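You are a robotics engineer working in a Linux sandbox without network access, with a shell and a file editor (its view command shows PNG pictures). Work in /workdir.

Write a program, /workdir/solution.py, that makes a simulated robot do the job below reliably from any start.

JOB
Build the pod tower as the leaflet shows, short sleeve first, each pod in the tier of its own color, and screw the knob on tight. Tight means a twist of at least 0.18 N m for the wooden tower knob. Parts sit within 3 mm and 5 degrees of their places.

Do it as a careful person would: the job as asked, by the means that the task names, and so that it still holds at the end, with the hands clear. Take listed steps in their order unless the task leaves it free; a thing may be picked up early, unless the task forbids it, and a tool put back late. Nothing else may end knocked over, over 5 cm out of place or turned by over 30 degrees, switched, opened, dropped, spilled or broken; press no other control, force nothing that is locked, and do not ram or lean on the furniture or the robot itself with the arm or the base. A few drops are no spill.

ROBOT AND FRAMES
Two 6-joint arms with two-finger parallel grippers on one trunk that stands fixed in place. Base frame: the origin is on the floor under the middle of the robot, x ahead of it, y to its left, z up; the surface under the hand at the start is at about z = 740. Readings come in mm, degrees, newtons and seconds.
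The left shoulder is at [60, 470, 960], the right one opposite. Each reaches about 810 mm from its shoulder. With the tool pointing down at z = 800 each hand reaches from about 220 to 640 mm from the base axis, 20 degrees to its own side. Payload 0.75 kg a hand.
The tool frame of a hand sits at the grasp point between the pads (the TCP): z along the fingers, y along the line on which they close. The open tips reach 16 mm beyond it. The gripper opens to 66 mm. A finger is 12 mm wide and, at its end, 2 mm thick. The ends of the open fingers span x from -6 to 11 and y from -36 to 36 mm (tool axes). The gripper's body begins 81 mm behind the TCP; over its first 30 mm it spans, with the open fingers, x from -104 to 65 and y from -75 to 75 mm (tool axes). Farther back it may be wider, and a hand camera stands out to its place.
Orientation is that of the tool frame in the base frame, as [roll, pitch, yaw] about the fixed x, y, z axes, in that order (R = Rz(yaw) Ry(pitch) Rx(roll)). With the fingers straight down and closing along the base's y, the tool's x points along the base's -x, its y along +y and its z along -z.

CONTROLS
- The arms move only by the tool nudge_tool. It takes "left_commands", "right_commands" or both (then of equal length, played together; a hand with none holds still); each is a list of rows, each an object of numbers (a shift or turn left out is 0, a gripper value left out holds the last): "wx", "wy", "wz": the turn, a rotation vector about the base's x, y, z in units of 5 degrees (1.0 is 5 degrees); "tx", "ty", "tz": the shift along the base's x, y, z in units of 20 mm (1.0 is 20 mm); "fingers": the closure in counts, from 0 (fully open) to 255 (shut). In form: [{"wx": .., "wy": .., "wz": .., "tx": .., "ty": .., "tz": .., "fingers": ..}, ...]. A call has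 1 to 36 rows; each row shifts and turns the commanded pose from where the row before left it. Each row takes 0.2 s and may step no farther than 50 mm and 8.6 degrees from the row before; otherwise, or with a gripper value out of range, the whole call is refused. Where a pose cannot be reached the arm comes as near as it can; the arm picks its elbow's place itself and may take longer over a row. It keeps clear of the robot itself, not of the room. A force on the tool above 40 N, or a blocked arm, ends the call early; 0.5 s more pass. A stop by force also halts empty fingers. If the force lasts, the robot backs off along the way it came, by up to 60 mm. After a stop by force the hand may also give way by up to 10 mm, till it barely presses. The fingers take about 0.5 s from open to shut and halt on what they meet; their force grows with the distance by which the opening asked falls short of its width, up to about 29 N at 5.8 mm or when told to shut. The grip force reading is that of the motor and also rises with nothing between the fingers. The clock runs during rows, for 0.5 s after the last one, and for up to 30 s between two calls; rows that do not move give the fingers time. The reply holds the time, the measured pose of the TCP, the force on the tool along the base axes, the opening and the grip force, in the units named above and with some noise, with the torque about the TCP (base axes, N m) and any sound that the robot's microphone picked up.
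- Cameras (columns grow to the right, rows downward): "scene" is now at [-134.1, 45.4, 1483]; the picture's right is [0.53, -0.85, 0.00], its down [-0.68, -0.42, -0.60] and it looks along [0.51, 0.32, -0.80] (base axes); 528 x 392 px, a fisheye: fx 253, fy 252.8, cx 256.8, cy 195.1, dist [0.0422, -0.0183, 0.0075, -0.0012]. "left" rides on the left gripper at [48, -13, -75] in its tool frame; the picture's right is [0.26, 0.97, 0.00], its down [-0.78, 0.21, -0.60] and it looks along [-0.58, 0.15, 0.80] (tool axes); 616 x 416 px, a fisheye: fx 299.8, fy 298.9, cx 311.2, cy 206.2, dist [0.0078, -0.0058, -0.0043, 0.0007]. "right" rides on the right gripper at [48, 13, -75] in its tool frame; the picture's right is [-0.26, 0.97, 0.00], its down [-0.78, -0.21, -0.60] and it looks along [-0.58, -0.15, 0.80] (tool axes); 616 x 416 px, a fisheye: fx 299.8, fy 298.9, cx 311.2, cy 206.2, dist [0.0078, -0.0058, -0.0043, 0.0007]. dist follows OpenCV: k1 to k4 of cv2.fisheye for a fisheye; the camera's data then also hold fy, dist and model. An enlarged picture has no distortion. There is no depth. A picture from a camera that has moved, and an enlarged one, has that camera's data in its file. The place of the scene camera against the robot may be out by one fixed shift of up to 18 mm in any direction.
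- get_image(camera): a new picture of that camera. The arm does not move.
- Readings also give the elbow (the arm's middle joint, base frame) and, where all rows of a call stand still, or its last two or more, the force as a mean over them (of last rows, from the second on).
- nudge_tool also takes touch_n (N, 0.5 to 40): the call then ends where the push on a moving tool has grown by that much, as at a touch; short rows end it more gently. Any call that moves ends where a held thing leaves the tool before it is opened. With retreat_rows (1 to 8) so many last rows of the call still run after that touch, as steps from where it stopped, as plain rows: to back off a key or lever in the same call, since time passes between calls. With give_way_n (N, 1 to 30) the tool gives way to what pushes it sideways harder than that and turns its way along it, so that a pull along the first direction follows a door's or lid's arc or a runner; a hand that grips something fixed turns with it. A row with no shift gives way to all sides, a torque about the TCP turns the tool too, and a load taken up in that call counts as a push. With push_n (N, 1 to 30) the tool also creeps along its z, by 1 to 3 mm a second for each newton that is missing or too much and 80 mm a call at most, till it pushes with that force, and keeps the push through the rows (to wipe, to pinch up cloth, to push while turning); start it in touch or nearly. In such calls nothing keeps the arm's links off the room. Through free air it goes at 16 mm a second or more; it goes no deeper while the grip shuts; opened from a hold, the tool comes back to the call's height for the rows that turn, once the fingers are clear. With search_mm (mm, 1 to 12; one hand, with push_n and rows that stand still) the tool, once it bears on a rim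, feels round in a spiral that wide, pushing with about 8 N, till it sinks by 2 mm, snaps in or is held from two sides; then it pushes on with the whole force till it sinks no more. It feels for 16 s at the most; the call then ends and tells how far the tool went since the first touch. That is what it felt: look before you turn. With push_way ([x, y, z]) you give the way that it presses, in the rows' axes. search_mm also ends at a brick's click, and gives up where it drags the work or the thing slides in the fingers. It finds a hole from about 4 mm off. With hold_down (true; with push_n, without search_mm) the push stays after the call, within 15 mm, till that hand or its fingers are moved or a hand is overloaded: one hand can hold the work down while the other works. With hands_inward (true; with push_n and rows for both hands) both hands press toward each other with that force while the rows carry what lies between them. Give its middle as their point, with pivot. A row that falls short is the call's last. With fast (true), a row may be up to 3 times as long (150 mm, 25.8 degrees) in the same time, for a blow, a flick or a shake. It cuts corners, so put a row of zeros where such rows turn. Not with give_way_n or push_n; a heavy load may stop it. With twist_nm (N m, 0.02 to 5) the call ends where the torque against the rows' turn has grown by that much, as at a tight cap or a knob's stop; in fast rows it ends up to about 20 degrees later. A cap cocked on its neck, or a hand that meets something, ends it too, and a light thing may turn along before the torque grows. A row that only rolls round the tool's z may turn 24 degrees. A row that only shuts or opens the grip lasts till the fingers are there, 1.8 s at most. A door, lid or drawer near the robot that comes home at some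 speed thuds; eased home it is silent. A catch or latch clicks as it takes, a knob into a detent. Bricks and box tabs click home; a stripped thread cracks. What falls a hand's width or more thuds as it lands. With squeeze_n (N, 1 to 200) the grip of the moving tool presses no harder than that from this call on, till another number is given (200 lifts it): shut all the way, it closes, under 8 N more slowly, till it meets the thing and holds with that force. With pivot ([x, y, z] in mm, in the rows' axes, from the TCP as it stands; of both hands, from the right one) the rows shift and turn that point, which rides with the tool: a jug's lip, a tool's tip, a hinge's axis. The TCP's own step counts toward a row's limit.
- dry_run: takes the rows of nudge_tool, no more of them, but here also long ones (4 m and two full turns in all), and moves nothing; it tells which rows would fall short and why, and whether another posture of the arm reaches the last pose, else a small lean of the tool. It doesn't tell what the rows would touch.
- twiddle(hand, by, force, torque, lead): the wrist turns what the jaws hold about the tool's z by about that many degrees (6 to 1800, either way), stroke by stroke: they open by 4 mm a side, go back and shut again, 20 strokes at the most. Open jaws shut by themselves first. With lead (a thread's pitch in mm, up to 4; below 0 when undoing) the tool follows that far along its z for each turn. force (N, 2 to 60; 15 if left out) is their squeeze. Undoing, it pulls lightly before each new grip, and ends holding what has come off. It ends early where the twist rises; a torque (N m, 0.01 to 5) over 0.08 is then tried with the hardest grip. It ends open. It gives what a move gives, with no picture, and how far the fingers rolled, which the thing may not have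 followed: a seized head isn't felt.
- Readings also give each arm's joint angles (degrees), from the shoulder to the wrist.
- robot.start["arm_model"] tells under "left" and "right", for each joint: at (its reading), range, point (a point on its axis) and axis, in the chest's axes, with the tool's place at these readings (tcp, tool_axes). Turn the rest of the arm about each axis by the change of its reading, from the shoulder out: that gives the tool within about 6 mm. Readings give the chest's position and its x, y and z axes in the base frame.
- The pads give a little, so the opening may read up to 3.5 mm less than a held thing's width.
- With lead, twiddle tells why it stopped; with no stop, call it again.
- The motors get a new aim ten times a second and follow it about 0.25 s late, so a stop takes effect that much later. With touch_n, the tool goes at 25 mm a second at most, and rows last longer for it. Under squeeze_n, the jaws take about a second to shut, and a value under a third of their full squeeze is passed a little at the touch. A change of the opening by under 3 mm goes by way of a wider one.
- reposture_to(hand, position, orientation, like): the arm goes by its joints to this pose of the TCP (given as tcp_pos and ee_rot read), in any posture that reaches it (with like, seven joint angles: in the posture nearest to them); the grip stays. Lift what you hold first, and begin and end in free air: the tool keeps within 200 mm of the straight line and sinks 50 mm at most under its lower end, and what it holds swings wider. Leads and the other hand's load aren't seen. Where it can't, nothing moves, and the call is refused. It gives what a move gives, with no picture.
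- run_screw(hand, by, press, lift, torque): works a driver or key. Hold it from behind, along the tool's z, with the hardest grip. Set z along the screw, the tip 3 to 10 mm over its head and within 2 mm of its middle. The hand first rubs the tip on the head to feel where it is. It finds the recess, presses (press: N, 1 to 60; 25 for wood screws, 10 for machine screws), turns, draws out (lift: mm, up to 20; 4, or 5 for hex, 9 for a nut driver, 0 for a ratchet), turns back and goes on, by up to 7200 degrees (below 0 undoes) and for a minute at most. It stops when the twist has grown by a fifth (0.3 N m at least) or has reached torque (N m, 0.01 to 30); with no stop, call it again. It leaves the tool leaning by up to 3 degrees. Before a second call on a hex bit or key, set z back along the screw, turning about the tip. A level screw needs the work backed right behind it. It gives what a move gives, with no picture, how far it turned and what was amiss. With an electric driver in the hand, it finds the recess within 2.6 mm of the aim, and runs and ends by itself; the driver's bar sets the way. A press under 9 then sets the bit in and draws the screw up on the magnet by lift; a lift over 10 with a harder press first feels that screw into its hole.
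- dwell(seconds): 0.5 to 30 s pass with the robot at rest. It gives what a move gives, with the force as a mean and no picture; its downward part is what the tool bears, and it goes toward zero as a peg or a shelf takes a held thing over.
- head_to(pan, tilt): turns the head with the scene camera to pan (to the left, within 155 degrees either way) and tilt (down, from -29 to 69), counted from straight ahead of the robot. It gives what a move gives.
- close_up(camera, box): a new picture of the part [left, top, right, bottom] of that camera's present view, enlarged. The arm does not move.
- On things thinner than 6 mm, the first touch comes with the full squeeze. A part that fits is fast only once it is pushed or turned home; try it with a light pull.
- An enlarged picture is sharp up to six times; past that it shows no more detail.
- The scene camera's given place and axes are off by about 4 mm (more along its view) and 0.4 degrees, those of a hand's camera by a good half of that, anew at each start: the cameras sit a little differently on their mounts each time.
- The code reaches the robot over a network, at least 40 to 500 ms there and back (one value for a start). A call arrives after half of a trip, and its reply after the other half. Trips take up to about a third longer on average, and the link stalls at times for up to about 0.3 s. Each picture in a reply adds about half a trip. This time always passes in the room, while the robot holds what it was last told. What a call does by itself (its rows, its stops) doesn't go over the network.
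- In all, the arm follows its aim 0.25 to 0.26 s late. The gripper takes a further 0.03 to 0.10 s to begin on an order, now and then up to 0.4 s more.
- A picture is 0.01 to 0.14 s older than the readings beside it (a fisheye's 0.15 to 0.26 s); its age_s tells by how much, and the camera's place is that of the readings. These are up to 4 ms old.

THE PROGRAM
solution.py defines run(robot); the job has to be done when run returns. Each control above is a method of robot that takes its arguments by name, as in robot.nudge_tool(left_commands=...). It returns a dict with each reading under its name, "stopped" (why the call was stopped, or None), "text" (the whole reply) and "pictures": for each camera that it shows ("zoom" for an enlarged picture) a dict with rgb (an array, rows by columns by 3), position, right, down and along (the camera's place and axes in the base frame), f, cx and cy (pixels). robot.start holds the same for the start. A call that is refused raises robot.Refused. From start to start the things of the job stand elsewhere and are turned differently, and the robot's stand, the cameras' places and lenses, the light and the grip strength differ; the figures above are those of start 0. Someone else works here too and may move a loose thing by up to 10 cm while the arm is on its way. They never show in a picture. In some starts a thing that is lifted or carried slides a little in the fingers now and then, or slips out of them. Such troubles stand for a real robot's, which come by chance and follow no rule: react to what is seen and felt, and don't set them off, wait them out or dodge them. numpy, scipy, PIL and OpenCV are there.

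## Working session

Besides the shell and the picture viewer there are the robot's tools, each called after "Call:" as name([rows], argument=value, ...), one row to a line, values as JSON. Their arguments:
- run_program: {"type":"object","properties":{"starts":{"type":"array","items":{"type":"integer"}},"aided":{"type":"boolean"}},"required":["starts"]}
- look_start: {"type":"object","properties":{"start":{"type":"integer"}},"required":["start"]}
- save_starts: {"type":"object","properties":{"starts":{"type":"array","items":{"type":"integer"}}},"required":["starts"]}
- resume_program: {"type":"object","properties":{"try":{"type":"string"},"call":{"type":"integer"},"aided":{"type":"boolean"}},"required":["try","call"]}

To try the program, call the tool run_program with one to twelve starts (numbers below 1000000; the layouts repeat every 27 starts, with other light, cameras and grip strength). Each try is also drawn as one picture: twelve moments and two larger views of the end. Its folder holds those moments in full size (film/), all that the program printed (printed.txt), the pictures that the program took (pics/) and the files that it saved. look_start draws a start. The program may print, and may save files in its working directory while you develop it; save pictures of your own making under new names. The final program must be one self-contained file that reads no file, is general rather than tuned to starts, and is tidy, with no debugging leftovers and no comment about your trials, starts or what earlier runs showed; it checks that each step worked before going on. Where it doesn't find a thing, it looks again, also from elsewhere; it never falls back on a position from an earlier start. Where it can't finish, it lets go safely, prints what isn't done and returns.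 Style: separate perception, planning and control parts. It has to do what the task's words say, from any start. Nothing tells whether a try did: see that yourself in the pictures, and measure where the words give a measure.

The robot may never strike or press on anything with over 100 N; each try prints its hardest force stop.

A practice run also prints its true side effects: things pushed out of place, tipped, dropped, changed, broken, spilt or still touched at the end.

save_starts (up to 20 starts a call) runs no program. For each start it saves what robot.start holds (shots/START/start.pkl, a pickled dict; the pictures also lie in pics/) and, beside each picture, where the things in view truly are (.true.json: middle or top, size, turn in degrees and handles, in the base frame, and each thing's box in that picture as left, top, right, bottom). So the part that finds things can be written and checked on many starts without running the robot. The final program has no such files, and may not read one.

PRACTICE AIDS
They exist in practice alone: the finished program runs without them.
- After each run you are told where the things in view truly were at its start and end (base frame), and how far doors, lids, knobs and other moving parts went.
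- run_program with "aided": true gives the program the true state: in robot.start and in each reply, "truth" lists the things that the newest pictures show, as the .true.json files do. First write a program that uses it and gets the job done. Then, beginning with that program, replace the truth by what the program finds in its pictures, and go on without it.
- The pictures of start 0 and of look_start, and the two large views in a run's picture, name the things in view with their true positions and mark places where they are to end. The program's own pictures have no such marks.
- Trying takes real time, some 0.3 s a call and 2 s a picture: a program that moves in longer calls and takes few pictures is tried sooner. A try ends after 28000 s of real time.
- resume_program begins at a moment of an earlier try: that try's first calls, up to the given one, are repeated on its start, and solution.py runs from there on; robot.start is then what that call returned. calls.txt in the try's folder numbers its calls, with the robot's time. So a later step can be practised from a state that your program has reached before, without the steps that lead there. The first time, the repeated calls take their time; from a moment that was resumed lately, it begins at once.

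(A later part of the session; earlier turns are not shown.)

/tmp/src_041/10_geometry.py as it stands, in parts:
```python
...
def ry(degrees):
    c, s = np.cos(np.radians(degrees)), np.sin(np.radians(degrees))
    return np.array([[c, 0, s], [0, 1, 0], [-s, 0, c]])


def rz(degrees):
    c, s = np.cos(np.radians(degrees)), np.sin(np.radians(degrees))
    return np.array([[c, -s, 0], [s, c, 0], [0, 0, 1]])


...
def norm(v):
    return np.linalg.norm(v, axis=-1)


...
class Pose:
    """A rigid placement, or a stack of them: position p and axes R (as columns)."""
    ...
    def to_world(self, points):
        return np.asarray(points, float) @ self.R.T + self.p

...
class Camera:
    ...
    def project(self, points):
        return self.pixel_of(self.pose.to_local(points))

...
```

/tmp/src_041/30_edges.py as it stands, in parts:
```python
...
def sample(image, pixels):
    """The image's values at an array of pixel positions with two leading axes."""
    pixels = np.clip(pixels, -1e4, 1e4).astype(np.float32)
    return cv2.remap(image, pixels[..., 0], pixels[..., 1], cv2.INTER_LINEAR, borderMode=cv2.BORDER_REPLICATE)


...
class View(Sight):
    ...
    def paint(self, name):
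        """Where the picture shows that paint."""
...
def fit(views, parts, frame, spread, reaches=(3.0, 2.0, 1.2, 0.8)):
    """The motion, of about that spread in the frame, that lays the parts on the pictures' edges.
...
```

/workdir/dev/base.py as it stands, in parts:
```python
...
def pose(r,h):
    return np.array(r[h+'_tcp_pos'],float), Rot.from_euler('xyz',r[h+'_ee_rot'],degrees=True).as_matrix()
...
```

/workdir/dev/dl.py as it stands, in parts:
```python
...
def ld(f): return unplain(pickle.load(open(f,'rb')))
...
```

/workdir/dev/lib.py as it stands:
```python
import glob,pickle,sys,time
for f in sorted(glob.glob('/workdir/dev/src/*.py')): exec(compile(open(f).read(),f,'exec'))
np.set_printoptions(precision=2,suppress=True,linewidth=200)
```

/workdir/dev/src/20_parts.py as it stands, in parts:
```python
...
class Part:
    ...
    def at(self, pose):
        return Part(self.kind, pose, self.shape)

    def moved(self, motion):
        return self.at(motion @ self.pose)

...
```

```bash
cd /workdir; cat dev/src/70_build.py
```

```text
# ======================================================================================
# Control: the steps of the job
# ======================================================================================

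PARK = {hand: inverse(hand, Pose([280, 540 * SIDE[hand], 1080], TOOL_DOWN)) for hand in HANDS}
TIGHT = 0.3  # N m at the wrist, beyond its own friction
MOST_SKEW = 2.5  # how far a full tier may be turned against the foot


class Setback(Exception):
    """A step didn't work; the robot may look and try again."""


class Stuck(Exception):
    """The job can't be finished."""


def lower_end(load, tool):
    """The middle of a held part's lower face, in the tool's frame."""
    ends = load.pose.to_world([[0, 0, 0], [0, 0, load.shape.height]])
    return ends[tool.to_world(ends)[:, 2].argmin()]


def holding(arm, goal, height=0.0):
    """The tool's pose that holds the arm's load at a height over the goal."""
    return goal.shifted(height * UP) @ arm.load.pose.inv()


class Builder:
    """Does the job step by step, looking at the table between the steps."""

    def __init__(self, robot):
        self.arms = {hand: Arm(robot, hand) for hand in HANDS}
        self.eyes = Eyes(robot)
        self.world = self.planner = self.site = None
        self.margin = 50.0  # the room that is kept when travelling
        self.setbacks = 0  # since the tower last grew
        self.sought = set()  # the missing kinds that have been searched for
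        self.surveyed = None  # the last mosaic and the world that it showed
        self.change = 0  # marks the pixels of the mosaic at which a missing part may have come to lie
        self.squarings = 0
        self.tightness = None  # the twist that the knob has borne, once it is tight

    def believe(self, world):
        self.world = world
        self.planner = Planner(world, {hand: arm.model for hand, arm in self.arms.items()}, self.setbacks)

    @property
    def loads(self):
        return [arm.load for arm in self.arms.values() if arm.load]

    # ---- Moving -----------------------------------------------------------------------

    def require(self, arm, worked, what):
        """Raises a setback if the hand has lost its load or a move didn't work."""
        if arm.load and arm.opening < held_width(arm.load) - 7:
            load, arm.load = arm.load, None
            arm.fingers(just_open(held_width(load)))
            raise Setback(f"the {load.kind} slipped out of the fingers")
        if not worked:
            raise Setback(f"could not {what}")

    def travel(self, arm, q):
        self.require(arm, np.isfinite(q).all(), "reach the next pose")
        corners = self.planner.route(arm.hand, arm.q, q, arm.opening, arm.load, self.margin)
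        self.require(arm, arm.swing(corners), "move freely")

    def park(self, but=None):
        for arm in self.arms.values():
            for _ in range(3):
                if arm.hand != but and abs(arm.q - PARK[arm.hand]).max() > 5:
                    with suppress(Setback):
                        self.travel(arm, PARK[arm.hand])

    # ---- Looking ----------------------------------------------------------------------

    def set_up(self):
        """Clears the view, finds the parts and learns the arms' errors."""
        for hand, arm in self.arms.items():
            arm.swing([raised(hand, arm.q, 1080), PARK[hand]])
        self.eyes.face_table()
        self.believe(first_world(self.eyes.scene()))
        pods = [part for part in self.world.loose if part.kind.endswith("pod")]
        if len(pods) < 4:
            raise Stuck("too few pods are in view")
        calibration = Calibration(self.eyes.scene(anew=False).camera, pods)
        shots = [(arm, camera) for arm in self.arms.values() for camera in self.calibrate(arm, calibration, pods)]
        self.eyes.correction, self.margin = calibration.unpack(calibration.values)[1], 25.0
        view = self.eyes.scene()
        self.believe(first_world(view, [arm.model.locate(camera) for arm, camera in shots]))
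        self.surveyed = view, self.world

    def calibrate(self, arm, calibration, pods):
        """Looks at the pods from varied postures; gives the pictures that were of use."""
        region = distance_to(np.any([footprint(pod.corners) for pod in pods], axis=0)) < 70
        postures = varied_lookouts(self.planner, arm.hand, self.eyes.lenses[arm.hand], calibration.lids)
        cameras = []
        for q in itertools.islice(postures, 14):
            with suppress(Setback):
                self.travel(arm, q)
                view = self.eyes.hand(arm)
                seen = find_parts(view, [pod.kind for pod in pods], region, spread=(8, 8, 8, 2, 2, 5))
                cameras += [view.camera] * calibration.add(arm.hand, view.camera, seen)
                for hand, model in calibration.unpack(calibration.values)[0].items():
                    self.arms[hand].model = model
            if len(cameras) == 7:
                break
        self.believe(self.world)
        self.park()
        if len(cameras) < 4:
            raise Stuck(f"the {arm.hand} hand's camera doesn't find the pods")
        return cameras

    def survey(self):
        """Clears the view and brings the world up to date, checking what was put on the tower last."""
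        self.park()
        view = self.eyes.scene()
        world = updated_world(view, self.surveyed[0], self.world, self.loads)
        if len(world.tower) > len(self.world.tower):
            self.setbacks = 0
        self.sought &= set(world.missing())
        earlier, self.surveyed = self.surveyed, (view, world)
        self.change = np.maximum(self.change, unexplained_change(earlier, self.surveyed))
        if not self.setbacks and not world.missing():
            self.change[:] = 0
        self.believe(world)

    def doubt(self, part):
        """Forgets where a loose part was thought to be, so that it has to be found anew."""
        self.change = np.maximum(self.change, self.surveyed[0].covered_by([part]) / 2)
        self.believe(replace(self.world.without(part), strangers=self.world.strangers | footprint(part.corners)))

    def look_round(self, points, odds, count, focus=None):
        """Gives what the hands' cameras see of the points from so many places."""
        for hand, q in itertools.islice(searching_lookouts(self.planner, self.eyes.lenses, points, odds), count):
            self.park(but=hand)
            self.arms[hand].fingers(FULL_OPENING)
            self.travel(self.arms[hand], q)
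            yield self.eyes.hand(self.arms[hand], focus)

    def inspect(self, kind, pixel):
        """Looks from close by for a part, lying in whatever way, behind a pixel of the mosaic; tells if it's there."""
        scene, shape = self.surveyed[0], SHAPES[kind]
        places = perches(self.world, scene.camera, pixel, shape)
        around = np.concatenate([ring(shape.radius + 35, count=8) + place for place in places])
        views = [scene, *self.look_round(places, np.ones(len(places)), 3, around)]
        part, match = find_stray([view.behind(self.world.parts) for view in views], kind, places)
        if match > GOOD_MATCH:
            self.believe(self.world.found(part))
        return match > GOOD_MATCH

    def seek(self, kind):
        """Searches with the hands' cameras, first where the scene camera saw a change or can't see at all."""
        wanting = self.world.missing().count(kind)
        if any(self.inspect(kind, pixel) for pixel in suspect_pixels(self.surveyed[0], self.change, SHAPES[kind])[:3]):
            return
        scene, points, table = self.surveyed[0], level_points(10 * CELL), self.world.table[::10, ::10]
        hidden = sample(scene.covered_by(self.world.parts).astype(np.float32), scene.camera.project(points)) > 0.5
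        odds = 0.05 + hidden + (distance_to(self.world.clutter > 0) < 20)[::10, ::10]
        for view in self.look_round(points[table], odds[table], 10):
            self.believe(search_table(view, self.world, self.loads, self.setbacks > 0, by_hand=True))
            if self.world.missing().count(kind) < wanting:
                return
        raise Setback(f"could not find the {kind}")

    def check_load(self, arm, also=np.zeros((0, 3))):
        """Measures how the part lies in the fingers; gives the view, which also shows the given points."""
        load = arm.load.moved(arm.tool)
        view = self.eyes.hand(arm, np.r_[load.corners, also] if load.shape.radius < 20 else None)
        load, match = sight_load(view, arm.tool, arm.load)
        self.require(arm, match > FAIR_MATCH, f"make out the {load.kind} in the fingers")
        arm.load = load
        return view.behind([load.moved(arm.tool)])

    def take_aim(self, arm, placing):
        """Hovers over the seat and measures the load and the tower; gives the goal as the hand's camera sees it."""
        seat, views = placing.seat, []
        hover = holding(arm, placing.goal, seat.entry)
        if seat.on == "table":
            self.travel(arm, arm.model.joints(hover))
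            self.check_load(arm)
            return placing.goal
        top = np.r_[ring(30, 0), ring(30, -50)] + self.world.tip
        for peek in self.planner.peeks(arm.hand, hover, arm.load, self.eyes.lenses[arm.hand]) * (seat.on != "tier"):
            self.travel(arm, arm.model.joints(peek))
            views.append(self.eyes.hand(arm, top).behind([arm.load.moved(arm.tool)]))
        self.travel(arm, arm.model.joints(hover))
        views.append(self.check_load(arm, top))
        motion, match = sight_tower([view.behind(self.world.loose) for view in views], self.world, seat.bearer)
        if match <= FAIR_MATCH:
            self.survey()
        self.require(arm, match > FAIR_MATCH, "find the tower where it was")
        return motion @ placing.goal

    # ---- Handling ---------------------------------------------------------------------

    def close_on(self, arm, part, grip):
        """Looks at a part from close by, moves in and grips it; gives the part as it was seen."""
        width = held_width(part.at(grip.inv()))
        arm.fingers(wide_open(width))
        self.travel(arm, arm.model.joints(backed_off(part.pose @ grip)))
        seen, match = sight_part(self.eyes.hand(arm).behind(self.world.without(part).parts), part)
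        if match < GOOD_MATCH:
            if part in self.world.loose:
                self.doubt(part)
            raise Setback(f"the {part.kind} is no longer where it was")
        tool = seen.pose @ grip
        reached = arm.line(tool.toward(backed_off(tool), 0.12), 60) and arm.settle(tool, PADS, 1.0)
        if reached:
            arm.fingers(0)
        if not reached or not -7 < arm.opening - width < 2 + 4 * part.shape.square:
            self.let_go(arm, backed_off(arm.tool), width)
            raise Setback(f"could not grip the {part.kind}")
        return seen

    def let_go(self, arm, retreat, width=None):
        """Opens the fingers a little wider than the load, or than the given width, and withdraws."""
        arm.relax()
        arm.fingers(just_open(width or held_width(arm.load)))
        arm.load = None
        arm.line(retreat)

    def pick(self, plan):
        """Grips a part and lifts it clear: off the post, if it is on it."""
        arm, tip = self.arms[plan.placing.hand], self.world.tip
        seen = self.close_on(arm, plan.part, plan.grip)
        self.believe(self.world.without(plan.part))
        arm.load = seen.moved(arm.tool.inv())
        arm.load.pose.p[1] -= arm.load.middle[1]
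        if norm((seen.middle - tip)[:2]) > seen.shape.radius:
            self.require(arm, arm.line(arm.tool.shifted(LIFT * UP)), f"lift the {seen.kind}")
            return
        eased_off = Pose(seen.pose.p, rz(seen.pose.yaw)) if seen.pose.lean < 8 else seen.pose
        clear = holding(arm, eased_off, tip[2] + HOVER - seen.corners[:, 2].min())
        if not (arm.line(holding(arm, eased_off, 4), 25, contact=True) and arm.line(clear, 50, contact=True)):
            self.let_go(arm, clear)
            raise Setback(f"could not draw the {seen.kind} off the post")

    def place(self, placing):
        """Takes the held part to its seat and leaves it there."""
        arm, seat = self.arms[placing.hand], placing.seat
        part, planned = Part(arm.load.kind, seat.pose), arm.load
        goal = self.take_aim(arm, placing)
        swing = angle_between(arm.load.pose.R[:, 2], planned.pose.R[:, 2])
        release = self.planner.release_for(arm.hand, arm.load, placing)
        if release is None and swing < 3 and norm(arm.load.middle - planned.middle) < 2:
            release = placing.release
        self.require(arm, release is not None and swing < 25, f"seat the {part.kind} as it now lies in the fingers")
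        hover = holding(arm, goal, seat.entry)
        try:
            if seat.on == "table":
                self.set_down(arm, goal, release)
            elif seat.on == "tier":
                self.sink_pod(arm, goal, release, self.world.skew(seat.bearer))
            else:
                self.thread(arm, goal, seat.entry - HOVER)
                if seat.on == "post":
                    self.slide_down(arm, holding(arm, goal, release))
                else:
                    self.catch_thread(arm, goal.shifted((seat.entry - HOVER) * UP).p)
        except Setback:
            arm.line(arm.tool.shifted((hover.p[2] - arm.tool.p[2]) * UP), 50, contact=True)
            raise
        if seat.on == "thread":
            self.turn_knob(arm, arm.load.moved(arm.tool))
        else:
            self.let_go(arm, arm.tool.shifted((hover.p[2] - arm.tool.p[2]) * UP))
        self.believe(replace(self.world, loose=self.world.loose + [part]) if seat.on == "table"
                     else replace(self.world, unsure=[part]))

    def set_down(self, arm, goal, release):
        low = holding(arm, goal, release - 1)
        if arm.settle(low.shifted(21 * UP), arm.load.middle, 2.5):
            arm.lower(low, 3.2)
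        self.require(arm, arm.tool.p[2] < low.p[2] + 6, f"set the {arm.load.kind} down")

    def sink_pod(self, arm, goal, release, skew):
        """Lowers a pod into its hole, drawing a tier that is turned against the foot straight with it."""
        middle = arm.load.middle
        self.require(arm, arm.settle(holding(arm, goal, POD_BODY + 8), middle, 1.5), "line up the pod")
        straight = nudge(self.world.foot.pose, [0, 0, 0, 0, 0, -np.clip(1.2 * skew, -6, 6)])
        low = holding(arm, Pose(straight.to_world(goal.p), goal.R), release)
        self.require(arm, arm.lower(low.shifted(6 * UP), 5), "lower the pod into its hole")
        arm.glide(low, middle, 0.6, steps=4)
        self.require(arm, arm.tool.p[2] < low.p[2] + 8, "lower the pod into its hole")

    def thread(self, arm, goal, tip):
        """Slips the held part's hole over the stud, whose tip is that high over the goal.

        If it binds, it gets a second push, straight down from where the tip has guided it.
        """
        load, hole = arm.load, lower_end(arm.load, arm.tool)
        high, low = holding(arm, goal, tip + 11), holding(arm, goal, tip + 3)
        self.require(arm, arm.line(high, 25) and arm.glide(low, hole, load.shape.aim), f"line up the {load.kind}")
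        entered = holding(arm, goal, tip - (5 if load.kind == "knob" else 9))
        pushes = (arm.lower(arm.tool.shifted(arm.miss(entered, hole)[2] * UP), 4.5) for _ in range(2))
        self.require(arm, any(pushes), f"get the {load.kind} over the stud")
        self.check_load(arm)
        self.require(arm, norm(lower_end(arm.load, arm.tool) - hole) < 4, f"get the {load.kind} over the stud")

    def slide_down(self, arm, low):
        """Takes a threaded part down the post, easing it back and a little aside where it binds."""
        for aside in [np.zeros(3), *ring(1.0, count=4)]:
            if arm.lower(low.shifted(aside), 6):
                return
            self.require(arm, arm.line(arm.tool.shifted(5 * UP), 25, contact=True), f"free the {arm.load.kind}")
        self.require(arm, False, f"slide the {arm.load.kind} down the post")

    def drag(self, site):
        """Slides the foot to the site by its post."""
        arm, foot = self.arms[site.hand], self.world.foot
        self.close_on(arm, foot, foot.pose.inv() @ site.tool)
        start = arm.tool
        arm.haul(start.shifted(site.pose.p - foot.pose.p + UP))
        moved = (arm.tool.p - start.p) * [1, 1, 0]
        arm.relax()
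        arm.fingers(wide_open(foot.shape.width))
        arm.line(backed_off(arm.tool))
        self.believe(replace(self.world, tower=[part.moved(Pose(moved)) for part in self.world.tower]))

    def square_up(self, hand, tool, inward):
        """Presses both open fingers against a tier's side, which turns it in line with the foot."""
        arm, (far, near) = self.arms[hand], STAND_OFFS
        self.squarings += 1
        arm.fingers(FULL_OPENING)
        self.travel(arm, arm.model.joints(tool.shifted(-far * inward)))
        motion, match = sight_tower([self.eyes.hand(arm).behind(self.world.loose)], self.world, self.world.foot)
        self.require(arm, match > FAIR_MATCH, "find the tower where it was")
        tool = motion @ tool
        lined_up = arm.settle(tool.shifted(-near * inward), PADS, 1.5)
        if lined_up:
            arm.line(tool.shifted((2 + self.squarings) * inward), 15, rest=2, contact=True)
        self.require(arm, arm.line(tool.shifted(-far * inward), 40) and lined_up, "square the tier")

    # ---- The knob ---------------------------------------------------------------------

    def stroke(self, arm, axis):
        """Turns the gripped knob as far as the wrist goes; tells whether it turned freely all the way."""
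        start, angle = arm.tool, STROKE + arm.q[5] * SIDE[arm.hand]
        shares = np.linspace(0, 1, int(abs(angle) / 8) + 2)[1:]
        path = [arm.model.joints(nudge(Pose(axis), [0, 0, -3 - s, 0, 0, -angle * s]) @ start) for s in shares]
        return arm.follow(path, contact=True, twist_nm=0.2)

    def catch_thread(self, arm, tip):
        """Gives the knob its first turn, and checks that the stud has drawn it in."""
        self.stroke(arm, tip)
        self.check_load(arm)
        self.require(arm, arm.load.moved(arm.tool).pose.p[2] < tip[2] - 4, "catch the thread with the knob")

    def tighten(self, arm, friction):
        """Leans on the knob by degrees; gives the twist that it bears, if that has grown to tight."""
        for lead in (3, 4, 5, 5.5, 6, 6, 6.5, 6.5, 7, 7, 7, 7):
            if arm.q[5] * SIDE[arm.hand] < -STROKE - 5:
                break
            arm.follow([arm.q - [0, 0, 0, 0, 0, lead * SIDE[arm.hand]]], rest=2, contact=True)
            if arm.twist > TIGHT + friction:
                arm.follow([], rest=2, contact=True)
                if arm.twist > TIGHT + friction - 0.04:
                    return arm.twist - friction
        return None

    def turn_knob(self, arm, knob):
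        """Screws the knob down, stroke by stroke, until it is tight; starts at it and ends over it."""
        shape, frictions = knob.shape, [0.04]
        for _ in range(16):
            arm.relax()
            arm.fingers(FULL_OPENING)
            arm.load = None
            arm.swing([np.r_[arm.q[:5], STROKE * SIDE[arm.hand]]], 400)
            knob, match = sight_part(self.eyes.hand(arm), knob.at(Pose(knob.pose.p)))
            grip = Pose(knob.pose.p + (shape.pinch + PADS[2]) * UP, tool_axes(arm.tool.yaw + 180, 0))
            if match < GOOD_MATCH or not arm.settle(grip, PADS, 1.0):
                break
            arm.fingers(0)
            if self.stroke(arm, knob.pose.p):
                frictions.append(arm.twist)
            elif twist := self.tighten(arm, np.clip(np.median(frictions), 0, 0.1)):
                self.tightness = twist
                break
        self.let_go(arm, arm.tool.shifted(40 * UP), shape.width)

    def resume_knob(self):
        """Goes back to a knob that is on the stud but not yet tight."""
        knob = self.world.tower[-1]
        self.believe(replace(self.world.without(knob), unsure=[knob]))
        arm = self.arms[HANDS[spans(knob.pose.p).argmin()]]
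        over = Pose(knob.pose.p + (knob.shape.pinch + PADS[2] + 40) * UP, TOOL_DOWN)
        arm.fingers(wide_open(knob.shape.width))
        self.travel(arm, np.r_[arm.model.joints(over)[:5], STROKE * SIDE[arm.hand]])
        self.require(arm, arm.line(Pose(over.p - 40 * UP, arm.tool.R), 40), "reach the knob")
        self.turn_knob(arm, knob)

    # ---- The whole job ----------------------------------------------------------------

    def move(self, plan, what):
        if plan is None:
            raise Setback(f"found no way to {what}")
        self.pick(plan)
        self.place(plan.placing)

    def unload(self, arm, to_tower):
        """Places a part that is still in the hand: on the tower if it may and can go there, else on the table."""
        placing = to_tower and self.planner.placing(arm.hand, arm.load, tower_seats(self.world))
        placing = placing or plan_setting_down(self.planner, arm.hand, arm.load, self.site or present_site(self.world))
        if placing is None:
            raise Stuck(f"found no place to put the {arm.load.kind} down")
        self.place(placing)

    def prepare(self):
        """Takes one step toward a site with all parts within reach of it; tells whether one was needed."""
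        self.site = site = choose_site(self.planner)
        if site is None:
            raise Stuck("found no site within reach for the tower")
        if site.blockers:
            plans = (way(self.planner, part, site) for way in (plan_nearing, plan_moving_out) for part in site.blockers)
            self.move(first(plans), "clear the tower's site")
        elif site.hand:
            self.drag(site)
        else:
            plan = first(plan_nearing(self.planner, part, site) for part in self.world.loose
                         if not readiness(self.planner, part, site)(part.pose))
            if plan is None:
                self.site = None
                return False
            self.move(plan, "hand a part over")
        return True

    def plan_freeing(self, part):
        """A transfer that takes a part off whatever it lies on: to the tower if it is due, else to the table."""
        due, site = self.site is None and part.kind == self.world.open_seats()[0], self.site or present_site(self.world)
        detours = (way(self.planner, part, site) for way in (plan_nearing, plan_moving_out))
        return due and self.planner.transfer([part], tower_seats(self.world)) or first(detours)

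    def fetch(self, kind):
        """Brings a part of the kind to the tower, or at least a step nearer to it."""
        if all(part.kind != kind for part in self.world.loose):
            return self.seek(kind)
        parts = [part for part in self.world.loose if part.kind == kind]
        detours = (way(self.planner, part, present_site(self.world))
                   for way in (plan_nearing, plan_making_room, plan_moving_out) for part in parts)
        plan = self.planner.transfer(parts, tower_seats(self.world)) or first(detours)
        if plan is None and self.setbacks % 2:
            for part in parts:
                self.doubt(part)
        return self.move(plan, f"move the {kind}")

    def next_step(self):
        """Does the one thing that is needed next."""
        world = self.world
        if not world.tower:
            return self.seek("foot")
        kind, _ = world.open_seats()
        for arm in self.arms.values():
            if arm.load:
                return self.unload(arm, arm.load.kind == kind and self.site is None and self.setbacks % 3)
        if kind is None:
            return self.resume_knob()
        if unsought := set(world.missing()) - self.sought:
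            self.sought |= {min(unsought)}
            return self.seek(min(unsought))
        if plan := first(self.plan_freeing(part) for part in world.loose if world.perched(part)):
            return self.move(plan, "take a part off another")
        if len(world.tower) == 1 and self.prepare():
            return None
        askew = world.askew(MOST_SKEW) if not kind.endswith("pod") and self.squarings < 5 else []
        if plan := first(self.planner.squaring(tier) for tier in askew):
            return self.square_up(*plan)
        return self.fetch(kind)

    def build(self):
        """Takes step after step until the scene camera shows the tower complete."""
        self.set_up()
        looked = True
        for _ in range(80):
            if self.tightness and self.world.complete:
                if self.world.askew(5):
                    raise Stuck("a tier is turned against the foot")
                return
            try:
                self.next_step()
            except Setback as setback:
                print(f"Setback: {setback}.")
                self.setbacks += 1
                if self.setbacks > 7:
                    raise Stuck(str(setback)) from setback
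            looked = not (looked and self.loads)  # with a part still in hand, every other try follows at once
            if looked:
                self.survey()
        raise Stuck("too many steps were needed")

    def give_up(self):
        """Puts down whatever is held and withdraws; gives the steps that aren't done."""
        if self.world is None:
            return ["all"]
        for arm in self.arms.values():
            for _ in range(3):
                with suppress(Setback, Stuck):
                    if arm.load:
                        self.unload(arm, False)
            if arm.load:
                above = arm.tool
                arm.lower(above.shifted((TABLE - arm.load.moved(above).corners[:, 2].min()) * UP), 2)
                self.let_go(arm, above)
        self.park()
        placed = Counter(part.kind for part in self.world.tower)
        return ([kind for kind, _, seats in STEPS if placed[kind] < len(seats)]
                + [f"squaring the {tier.kind}" for tier in self.world.askew(5)]
                + ["screwing the knob down tight"] * (not (self.tightness and self.world.complete)))


def run(robot):
    builder = Builder(robot)
    try:
        builder.build()
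        print(f"The tower is built and the knob is tight, at {builder.tightness:.2f} N m.")
    except Exception as reason:  # whatever ends the job, the hands have to let go safely
        print(f"Stopped: {reason}. Not done: {', '.join(builder.give_up())}.")
```

```bash
cd /workdir; cat dev/src/45_world.py; cat dev/dl.py
```

```text
# ======================================================================================
# Perception: keeping track of what stands where
# ======================================================================================

BY_HAND = (4, 4, 2, 0.4, 0.4, 5)  # spread of a resting part's pose as a hand's camera sees it
HAND_SIGHT = 480.0  # how far a hand's camera makes out a small part


@dataclass
class World:
    """What is known to stand on the table. The tower begins with the foot; unsure parts may be on it.

    Clutter is the height of whatever else stands there. Strangers marks where that stood at first,
    and where something was wrongly taken for a part.
    """

    table: np.ndarray
    clutter: np.ndarray
    strangers: np.ndarray
    tower: list
    loose: list
    unsure: list = ()

    @property
    def foot(self):
        return self.tower[0]

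    @property
    def tip(self):
        return self.foot.pose.to_world([0, 0, POST_TOP])

    @property
    def complete(self):
        """Whether all parts are in the tower, with the knob down on the ferrule."""
        tower = self.tower
        return len(tower) == len(ALL_KINDS) and tower[-1].pose.p[2] < tower[-2].corners[:, 2].max() + 2.5

    @property
    def parts(self):
        return [*self.tower, *self.loose, *self.unsure]

    def without(self, part):
        tower, loose = ([other for other in parts if other is not part] for parts in (self.tower, self.loose))
        return replace(self, tower=tower, loose=loose)

    def found(self, part):
        """The world with one more part: in the tower if it sits on one of the next seats, or is a knob on the stud."""
        kind, seats = self.open_seats()
        for seat in seats if part.kind == kind and part.pose.lean < 7 else ():
            off = part.pose.p - seat.p
            if norm(off[:2]) < 5 and (off[2] < 2.5 or kind == "knob"):
                seated = part.at(Pose(seat.p + (kind == "knob") * off[2] * UP, rz(part.pose.yaw)))
                return replace(self, tower=self.tower + [seated])
        return replace(self, loose=self.loose + [part])

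    def skew(self, part):
        """How far a square part is turned against the foot."""
        return wrap(part.pose.yaw - self.foot.pose.yaw, 90)

    def askew(self, limit):
        """The tiers in the tower that are turned against the foot by more than the limit."""
        return [part for part in self.tower if part.shape.square and abs(self.skew(part)) > limit]

    def perched(self, part):
        """Whether a loose part rests on something other than the table, or in a hole of a loose tier."""
        return (part.corners[:, 2].min() > TABLE + 4
                or all(abs(part.pose.lean - rest.lean) > 5 for rest in part.shape.rests())
                or any(overlap(part, other) and other.shape.square > part.shape.square for other in self.loose))

    def missing(self, held=()):
        """The kinds of the parts whose whereabouts aren't known."""
        return list((Counter(ALL_KINDS) - Counter(part.kind for part in [*self.parts, *held])).elements())

    def open_seats(self):
        """The kind of part that comes next, and its seats that are still empty."""
        for kind, bearer, seats in STEPS:
            base = next(part.pose for part in self.tower if part.kind == bearer)
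            taken = [part.pose.p for part in self.tower if part.kind == kind]
            empty = [base @ seat for seat in seats if all(norm((base @ seat).p - place) > 25 for place in taken)]
            if empty:
                return kind, empty
        return None, []

    def ahead(self, kind, foot_pose):
        """The world as it will be when that kind's turn has come, with the foot at that pose."""
        world = replace(self, tower=[part.moved(foot_pose @ self.foot.pose.inv()) for part in self.tower])
        while world.open_seats()[0] not in (kind, None):
            earlier, seats = world.open_seats()
            world.tower = world.tower + [Part(earlier, seat) for seat in seats]
            world.loose = [part for part in world.loose if part.kind != earlier]
        return world


def first_world(view, witnesses=()):
    """The world as a mosaic shows it before the work begins."""
    table = table_top(view)
    parts = find_parts(view, ALL_KINDS, distance_to(table) < 15, witnesses=witnesses)
    clutter, feet = clutter_heights(view, parts, table), [part for part in parts if part.kind == "foot"]
    return World(table, clutter, clutter > 0, feet, [part for part in parts if part not in feet])


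def search_table(view, world, held, upset, by_hand=False):
    """The world with those of its missing parts added that the view shows, upright or fallen on an upset cell."""
    region, spread = world.table & (world.clutter < 100), BY_HAND if by_hand else ON_TABLE
    if by_hand:
        region &= norm(level_points(CELL) - view.camera.pose.p) < HAND_SIGHT
    sight, doubtful = view.behind(world.parts), distance_to(world.strangers | ~world.table) < 15
    found = [part for part in find_parts(sight, world.missing(held), region, upset, spread)
             if not any(overlap(part, other) for other in world.parts)
             and (not look_up(doubtful, part.middle) or refit(sight, part, spread)[1] > SURE_MATCH)]
    return replace(world, tower=[p for p in found if p.kind == "foot"] or world.tower,
                   loose=world.loose + [p for p in found if p.kind != "foot"])


def unexplained_change(earlier, later):
    """The pixels in which two mosaics differ more than the worlds do that were seen in them."""
    (before, old), (after, new) = earlier, later
    come, gone = ([p for p in a.parts if all(p.kind != q.kind or norm(p.middle - q.middle) > 12 for q in b.parts)]
                  for a, b in ((new, old), (old, new)))
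    explained = after.covered_by(come, 4) | (after.covered_by(gone, 8) & bare_table(after)[1])
    return opened(after.differs(before) & ~explained, 3)


def suspect_pixels(view, change, shape):
    """Where in a mosaic such a part may lie, judging by the change and its paint; the likeliest first."""
    size = max(shape.radius, shape.height / 2)
    density = blurred(change * (1 + view.paint(shape.paint)), 0.55 * size)
    peaks = (density >= cv2.dilate(density, disc(min(1.3 * size, 50)))) & (density > 0.15)
    return np.argwhere(peaks)[np.argsort(-density[peaks]), ::-1]


def layer_of(bearer, tower):
    """A square part of the tower with the pods that it bears."""
    return [part for part in tower if part.shape.paint == bearer.shape.paint]


def turned_layers(view, parts):
    """The tower's parts, with the foot and each tier turned about the post as the view shows them."""
    for bearer in [part for part in parts if part.shape.square]:
        layer = layer_of(bearer, parts)
        sight = view.behind(part for part in parts if part not in layer)
        motion = best_motion([sight], layer, yaws_about(bearer.pose.p, range(-8, 9)), flat_shifts(1, 1), 1.0)
        turned = [part.moved(motion) for part in layer]
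        finer, _ = fit([sight], turned, bearer.pose, (1, 1, 0.3, 1, 1, 2), (1.5, 1.2, 0.8))
        spin = nudge(Pose(bearer.pose.p), [0, 0, 0, 0, 0, (finer @ motion).yaw])
        parts = [part.moved(spin) if part in layer else part for part in parts]
    return parts


def track_tower(view, tower, unsure):
    """The tower as the view shows it; as it was, if too much of it is covered."""
    base = tower[0].pose
    for (reach, step, angles), extra in itertools.product(((6, 2, [0]), (130, 5, range(-45, 46, 6))),
                                                          [list(unsure)] * bool(unsure) + [[]]):
        parts = tower + extra
        motion = best_motion([view], parts, yaws_about(base.p, angles), flat_shifts(reach, step), 0.6 * step)
        finer, share = fit([view], [part.moved(motion) for part in parts], Pose(motion.to_world(base.p)), ON_TABLE)
        if share > FAIR_MATCH:
            parts = turned_layers(view, [part.moved(finer @ motion) for part in parts])
            finer, share = fit([view], parts, Pose(parts[0].pose.p), (2, 2, 0.01, 0.01, 0.01, 0.01), (1.2, 0.8))
            if share > GOOD_MATCH:
                return [part.at(Pose(part.pose.p + (finer.to_world(base.p) - base.p) * [1, 1, 0], rz(part.pose.yaw)))
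                        for part in parts[:len(tower)]]
    return tower


def track_loose(view, world, change):
    """The loose parts that are still in their places, or may be so out of sight."""
    loose = []
    for part in world.loose:
        sight = view.behind(world.without(part).parts)
        if sight.share_in_sight(part) < 0.4:
            loose.append(part)
            continue
        seen, match = refit(sight, part)
        if match > FAIR_MATCH:
            loose.append(seen)
        elif change[view.covered_by([part])].mean() < 0.1:
            loose.append(part)
    return loose


def seating(view, world, part):
    """A part where the view shows it, on its seat or higher up, and the share of its edges that show there."""
    sight = view.behind(world.parts)
    turns = yaws_about(part.pose.p, range(-8, 9, 2) if part.shape.square else [0])
    highest = POD_BODY if part.kind.endswith("pod") else world.tip[2] - part.pose.p[2]
    best = (part, 0.0)
    for rises in (np.zeros(1), np.arange(3, highest + 1)):
        seen = part.moved(best_motion([sight], [part], turns, rises[:, None] * UP, 1.0))
        motion, share = fit([sight], [seen], Pose(seen.middle), (0.7, 0.7, 1.2, 1, 1, 2), (1.5, 1.2, 0.8))
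        if share > best[1] + 0.05:
            best = (seen.moved(motion), share)
    return best


def check_seats(view, world, held):
    """The world with those missing parts added that sit on the tower's next seats, or are stuck above them."""
    kind, seats = world.open_seats()
    matches = [seating(view, world, Part(kind, seat)) for seat in seats if kind in world.missing(held)]
    for seen, match in sorted(matches, key=lambda option: -option[1]):
        if match > GOOD_MATCH and kind in world.missing(held):
            world = world.found(seen)
    return world


def updated_world(view, earlier, world, held):
    """The world as a new mosaic shows it."""
    change = view.differs(earlier)
    tower = world.tower and track_tower(view.behind(world.loose), world.tower, world.unsure)
    world = replace(world, tower=tower, loose=track_loose(view, world, change), unsure=())
    upset = distance_to(sample(opened(change, 2), view.camera.project(level_points(CELL, TABLE + 12))) > 0.5) < 20
    world = search_table(view, check_seats(view, world, held) if tower else world, held, upset)
    return replace(world, clutter=clutter_heights(view, world.parts, world.table))


def sight_part(view, part):
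    """A resting part as a hand's camera sees it, and how well it matches there."""
    options = []
    for reach, rise in ((0, 0), (3, 0), (9, 0), (3, -3), (3, 3)):
        guess = part.moved(best_motion([view], [part], [Pose()], flat_shifts(reach, 1.5) + rise * UP, 1.5))
        for reaches in ((3.0, 2.0, 1.2, 0.8), (1.2, 1.0, 0.8)):
            motion, share = fit([view], [guess], Pose(guess.middle), BY_HAND, reaches)
            share *= min(1.0, 0.7 + view.painted(guess.moved(motion))[0])
            options.append((share - 0.02 * abs(rise), guess.moved(motion), share))
    return max(options, key=lambda option: option[0])[1:]


def sight_load(view, tool, load):
    """The held part in the tool's frame, which it may have slid or swung in, and how well it matches."""
    pads, part = tool @ Pose(PADS), load.moved(tool)
    expected, options = max(view.share_in_sight(part), 0.1), []
    sides = () if held_endwise(load) else (-1, 1)
    near, far = ([(nudge(pads, [0, 0, 0, 0, side * angle, 0]), 12) for angle in angles for side in sides]
                 for angles in ((5, 10, 16, 23, 31), range(40, 91, 10)))
    spins = [(nudge(part.pose, [0, 0, 0, 0, 0, angle]), 3) for angle in range(-32, 33, 7) if load.shape.square]
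    for guesses in ([(Pose(), reach) for reach in (0, 3, 12)] + near + spins, far):
        for swing, reach in guesses:
            steps = np.arange(-reach, reach + 1.0)
            seen = part.moved(best_motion([view], [part], [swing], lattice(steps, [0], steps) @ tool.R.T, 1.0))
            motion, share = fit([view], [seen], pads, (2, 0.7, 2, 1, 4, 1), (2.0, 1.2, 0.8, 0.6))
            seen = seen.moved(motion)
            share *= min(1.0, 0.15 + view.share_in_sight(seen) / expected)
            change = norm(seen.middle - part.middle) + norm(turn_of(seen.pose.R @ part.pose.R.T))
            options.append((share - min(0.003 * change, 0.12), seen.moved(tool.inv()), share))
        if max(share for _, _, share in options) > SURE_MATCH:
            break
    return max(options, key=lambda option: option[0])[1:]


def sight_tower(views, world, bearer):
    """The motion that takes the foot or a tier to where a hand's camera sees it, and how well the tower matches."""
    motion = best_motion(views, world.tower, [Pose()], flat_shifts(6, 1.5), 1.2)
    top = Pose(motion.to_world(bearer.pose.to_world([0, 0, bearer.shape.height])))
    shifted = [part.moved(motion) for part in world.tower]
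    finer, share = fit(views, shifted, top, (3, 3, 2, 0.5, 0.5, 1.5), (2.0, 1.5, 1.0))
    motion, layer = finer @ motion, layer_of(bearer, world.tower)
    views = [view.behind(part.moved(motion) for part in world.tower if part not in layer) for view in views]
    finer, _ = fit(views, [part.moved(motion) for part in layer], top, (1, 1, 1, 0.3, 0.3, 1.5), (1.2, 0.8, 0.6))
    return finer @ motion, share


class Eyes:
    """Takes the pictures."""

    def __init__(self, robot):
        self.robot = robot
        self.lenses = {hand: Camera(robot.get_image(camera=hand)["pictures"][hand]) for hand in HANDS}
        self.correction = Pose()
        self.tiles = []

    def _enlarged(self, name, camera, middle, half):
        corner = np.clip(middle - half, 0, camera.size - 2 * half).astype(int).tolist()
        reply = self.robot.close_up(camera=name, box=corner + [c + 2 * half for c in corner])
        return Camera(reply["pictures"]["zoom"])

    def face_table(self):
        self.robot.head_to(pan=0, tilt=48)
        self.robot.dwell(seconds=0.5)
        self.tiles = [Camera(self.robot.get_image(camera="scene")["pictures"]["scene"])]

    def scene(self, anew=True):
        """The whole table as a mosaic of the scene camera's enlarged pictures."""
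        whole = self.tiles[0]
        if anew:
            middles = whole.project(lattice([480], (-430, 0, 430), [TABLE]))
            self.tiles[1:] = [self._enlarged("scene", whole, middle, 72) for middle in middles]
        return View(mosaic([tile.at(self.correction @ tile.told) for tile in self.tiles]))

    def hand(self, arm, focus=None):
        """What a hand's camera sees, enlarged about the points of focus if there are any."""
        if focus is None:
            camera = Camera(self.robot.get_image(camera=arm.hand)["pictures"][arm.hand])
        else:
            lens = self.lenses[arm.hand].at(arm.tool @ arm.model.mount)
            pixels = np.clip(lens.project(focus), 0, lens.size)
            half = int(np.clip(np.ptp(pixels, axis=0).max() / 2 + 30, 60, 150))
            camera = self._enlarged(arm.hand, lens, (pixels.min(0) + pixels.max(0)) / 2, half)
        return View(arm.model.locate(camera), [fingers_at(arm.tool, arm.opening)])
exec(open('/workdir/dev/lib.py').read())
exec(open('/workdir/dev/dbg.py').read().split("RESUME=None")[0])
def ld(f): return unplain(pickle.load(open(f,'rb')))
def over(view,sets,k=2,crop=None):
    im=cv2.resize(np.clip((view.camera.rgb/255.)**0.7*255,0,255).astype(np.uint8),None,fx=k,fy=k,interpolation=cv2.INTER_CUBIC)
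    allp=[]
    for parts,col in sets:
        px=view.edges(parts)[1]; allp.append(px)
        for u in px: cv2.circle(im,tuple((((u+0.5)*k-0.5)*16).astype(int).tolist()),18,col,-1,cv2.LINE_AA,4)
    if crop:
        px=np.concatenate(allp)*k; c=(px.min(0)+px.max(0))/2; h=int(np.ptp(px,axis=0).max()/2+crop)
        im=cv2.getRectSubPix(im,(2*h,2*h),tuple(c.tolist()))
    return im
def sheet(ims,ncol,w,out='/tmp/o.png'):
    ims=[cv2.resize(i,(w,int(w*i.shape[0]/i.shape[1])),interpolation=cv2.INTER_AREA) for i in ims]; h=max(i.shape[0] for i in ims)
    S=np.zeros((h*((len(ims)+ncol-1)//ncol),w*ncol,3),np.uint8)
    for n,i in enumerate(ims): S[n//ncol*h:n//ncol*h+i.shape[0],n%ncol*w:n%ncol*w+w]=i
    cv2.imwrite(out,S[...,::-1])
def label(im,t):
    s=im.shape[1]/400; cv2.putText(im,t,(5,int(18*s)),0,0.55*s,(255,255,0),max(1,int(s)),cv2.LINE_AA); return im
import json,gzip,os
def pic(f):
    d=json.load(open(f[:-4]+'.json')); d['rgb']=cv2.imread(f)[...,::-1].copy(); return d
def state(run,n):
    st=unplain(pickle.loads(gzip.open('/workdir/runs/%s/state_%04d.pkl.gz'%(run,n)).read()))
    st['world']=World(np.unpackbits(st['table'])[:np.prod(st['shape'])].reshape(st['shape'])>0,st['clutter'].astype(np.float32)*20,st.get('strangers',st['clutter']>0),[Part(*p) for p in st['tower']],[Part(*p) for p in st['loose']])
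    ms={}
    for h in HANDS: ms[h]=ArmModel(h); ms[h].__dict__.update(st['models'][h])
    st['models']=ms
    return st
def states(run): return sorted(int(f[-11:-7]) for f in glob.glob('/workdir/runs/%s/state_*'%run))
def scene_at(run,n):
    """the mosaic of the survey that ended with state n"""
    fs=sorted(glob.glob('/workdir/runs/%s/pics/*_zoom.png'%run),key=lambda f:int(os.path.basename(f).split('_')[0]))
    fs=[f for f in fs if json.load(open(f[:-4]+'.json'))['position'][2]>1400]
    k=states(run).index(n)+1; whole=sorted(glob.glob('/workdir/runs/%s/pics/*_scene.png'%run))[1]
    c=state(run,n)['corr']; cams=[Camera(pic(f)) for f in [whole]+fs[3*k:3*k+3]]
    return View(mosaic([t.at(c@t.told) for t in cams]))
def plot_world(w,out='/tmp/o.png',marks=()):
    im=np.where(w.table[...,None],np.uint8([110,130,150]),np.uint8([40,40,40])); im=np.where((w.clutter>0)[...,None],np.uint8([200,200,200]),im)
    col={'red':(200,40,40),'green':(40,160,60),'dark':(0,0,0),'steel':(220,220,255),'brass':(240,200,0),'wood':(150,90,30)}
    for p in w.parts: im[footprint(p.corners)]=col[p.shape.paint]
    im=cv2.resize(im,None,fx=2,fy=2,interpolation=cv2.INTER_NEAREST)
    for m,c in marks: cv2.circle(im,tuple((cell_of(m)*2).astype(int).tolist()),3,c,-1)
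    if out: cv2.imwrite(out,im[...,::-1])
    return im
def scene_at(run,n):
    st=state(run,n)
    if 'scene' in st: return View(st['scene'])
    calls=[int(l.split()[0]) for l in open('/workdir/runs/%s/calls.txt'%run) if 'close_up' in l or 'get_image' in l]
    fs=sorted(glob.glob('/workdir/runs/%s/pics/*.png'%run),key=lambda f:int(os.path.basename(f).split('_')[0]))[3:]
    fs=[f for c,f in zip(calls,fs) if c<=n and json.load(open(f[:-4]+'.json'))['position'][2]>1400]
    cams=[Camera(pic(f)) for f in fs[:1]+fs[-3:]]
    return View(mosaic([t.at(st['corr']@t.told) for t in cams]))
def scat(x,y,c,name,w=460):
    im=np.full((w,w,3),255,np.uint8); lo=np.array([x.min(),y.min()]); hi=np.array([x.max(),y.max()])
    f=lambda a,b:(int(40+(a-lo[0])/(hi[0]-lo[0])*(w-50)),int(w-25-(b-lo[1])/(hi[1]-lo[1])*(w-45)))
    for t in np.linspace(0,1,6):
        v=lo+t*(hi-lo); p=f(*v); cv2.line(im,(p[0],0),(p[0],w),(230,230,230)); cv2.line(im,(0,p[1]),(w,p[1]),(230,230,230))
        cv2.putText(im,'%.0f'%v[0],(p[0]-20,w-5),0,0.4,(0,0,0)); cv2.putText(im,'%.0f'%v[1],(0,p[1]+4),0,0.4,(0,0,0))
    for k in np.argsort(c): cv2.circle(im,f(x[k],y[k]),2 if c[k] else 1,(255,0,0) if c[k] else (150,150,150),-1)
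    cv2.putText(im,name,(60,14),0,0.5,(0,0,255)); return im
def mosaics(run):
    """all survey mosaics of a plain run, uncorrected"""
    fs=sorted(glob.glob('/workdir/runs/%s/pics/*.png'%run),key=lambda f:int(os.path.basename(f).split('_')[0]))[3:]
    fs=[f for f in fs if json.load(open(f[:-4]+'.json'))['position'][2]>1400]
    for k in range(1,len(fs)-2,3): yield os.path.basename(fs[k]),lambda k=k:View(mosaic([Camera(pic(f)) for f in fs[:1]+fs[k:k+3]]))
def replay_setup(run):
    fs=sorted(glob.glob('/workdir/runs/%s/pics/*.png'%run),key=lambda f:int(os.path.basename(f).split('_')[0]))[5:]
    cams=[(os.path.basename(f).split('_')[1][:-4],Camera(pic(f))) for f in fs]
    whole=cams[0][1]; v=View(mosaic([c for _,c in cams[:4]])); w=first_world(v); pods=[p for p in w.loose if p.kind.endswith('pod')]
    cal=Calibration(v.camera,pods); region=distance_to(np.any([footprint(p.corners) for p in pods],axis=0))<70; models={h:ArmModel(h) for h in HANDS}; shots=[]; k=4
    while cams[k][0]!='zoom':
        h,c=cams[k]; k+=1; c=models[h].locate(c); view=View(c,[fingers_at(models[h].tool(models[h].readings(c)),66)])
        if cal.add(h,c,find_parts(view,[p.kind for p in pods],region,spread=(8,8,8,2,2,5))): shots.append((h,c))
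        models=cal.unpack(cal.values)[0]
    corr=cal.unpack(cal.values)[1]; zs=[c for n,c in cams[k:] if c.pose.p[2]>1400]
    ms=[(lambda i=i:View(mosaic([t.at(corr@t.told) for t in [whole]+zs[i:i+3]]))) for i in range(0,len(zs)-2,3)]
    return models,corr,ms,[models[h].locate(c) for h,c in shots],cams[k:]
```

```bash
cd /workdir; cat > /tmp/s5.py <<'E'
exec(open('/workdir/dev/dl.py').read())
f=sorted(glob.glob('/workdir/runs/042_start205/stray_*'))[0]; a,r,t=ld(f)
ims=[]
for v in a[0][1:]:
    ims.append(cv2.resize(v.camera.rgb,(480,360)))
    ims.append(cv2.resize(np.dstack([v.paint('red')*255]*3).astype(np.uint8),(480,360)))
    print(v.camera.rgb.shape, np.median(v.tint.reshape(-1,2),axis=0))
o=np.vstack([np.hstack(ims[0::2]),np.hstack(ims[1::2])])
cv2.imwrite('/tmp/o.png',o[...,::-1])
E
python /tmp/s5.py
```

```text
(616, 616, 3) [-0.1  0.1]
(616, 616, 3) [-0.1  0.1]
(616, 616, 3) [-0.1  0.1]
```

View /tmp/o.png

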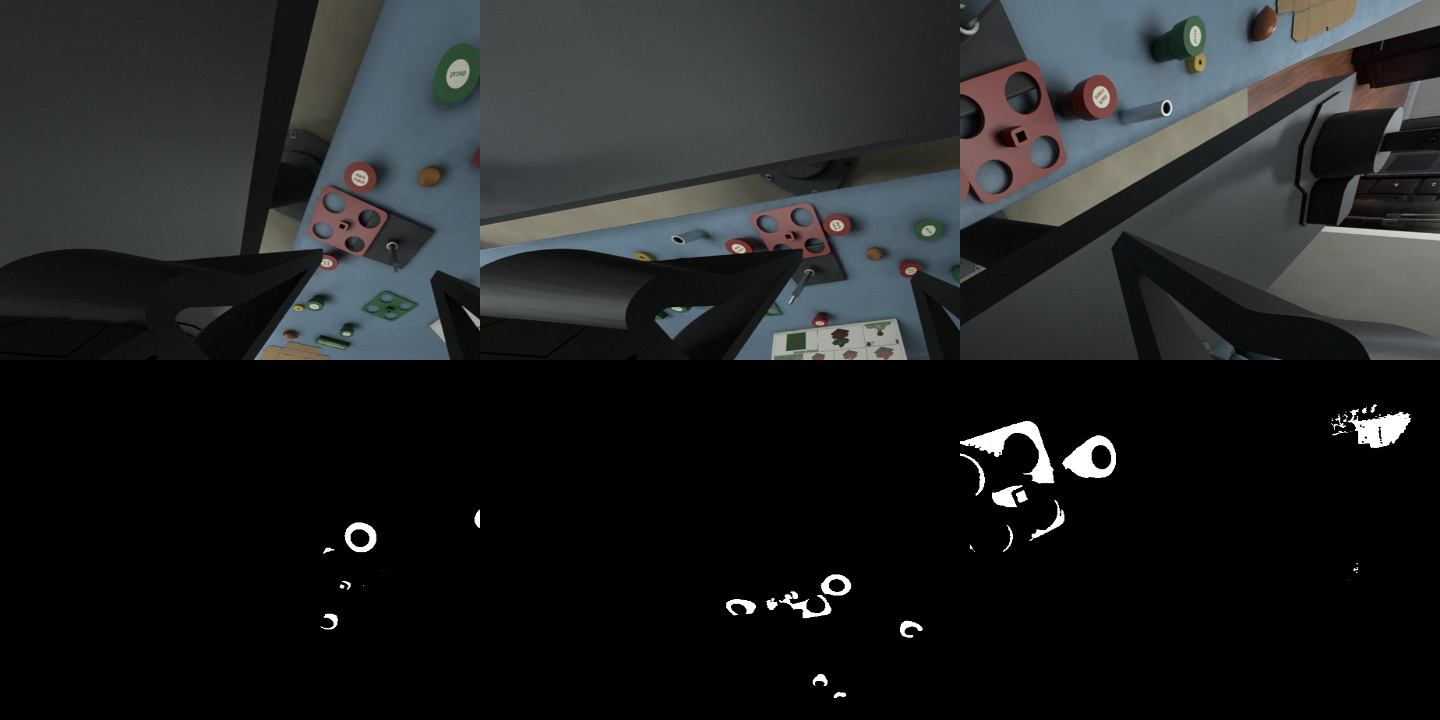

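```bash
cd /workdir; cat > /tmp/s6.py <<'E'
exec(open('/workdir/dev/dl.py').read())
f=sorted(glob.glob('/workdir/runs/042_start205/stray_*'))[0]; a,r,t=ld(f)
part=r[0].at(Pose([303.2,71.4,749.9],rz(2.2)@ry(-8.4)))
for reaches in ((6.0, 4.0, 3.0), (3.0, 2.0, 1.5)): part = part.moved(fit(a[0], [part], Pose(part.middle), (4, 4, 4, 10, 10, 10), reaches)[0])
for v in a[0]:
    pts=part.pose.to_world(part.shape.spots['red']); px=v.camera.project(pts[None])
    t=sample(v.tint,px)[0]; hue=np.degrees(np.arctan2(t[:,1],t[:,0])); s=norm(t)
    print(np.percentile(hue,[10,50,90]).round(),np.percentile(s,[10,50,90]).round(2), np.median(sample(v.camera.rgb,px)[0],axis=0))
E
python /tmp/s6.py
```

```text
[0. 1. 2.] [0.8 0.8 0.8] [97. 39. 36.]
[12. 15. 19.] [0.3 0.3 0.3] [130.  92.  90.]
[ 9. 12. 16.] [0.3 0.4 0.5] [123.   81.5  80. ]
[ 3. 12. 17.] [0.3 0.4 0.7] [128.5  86.   84. ]
```

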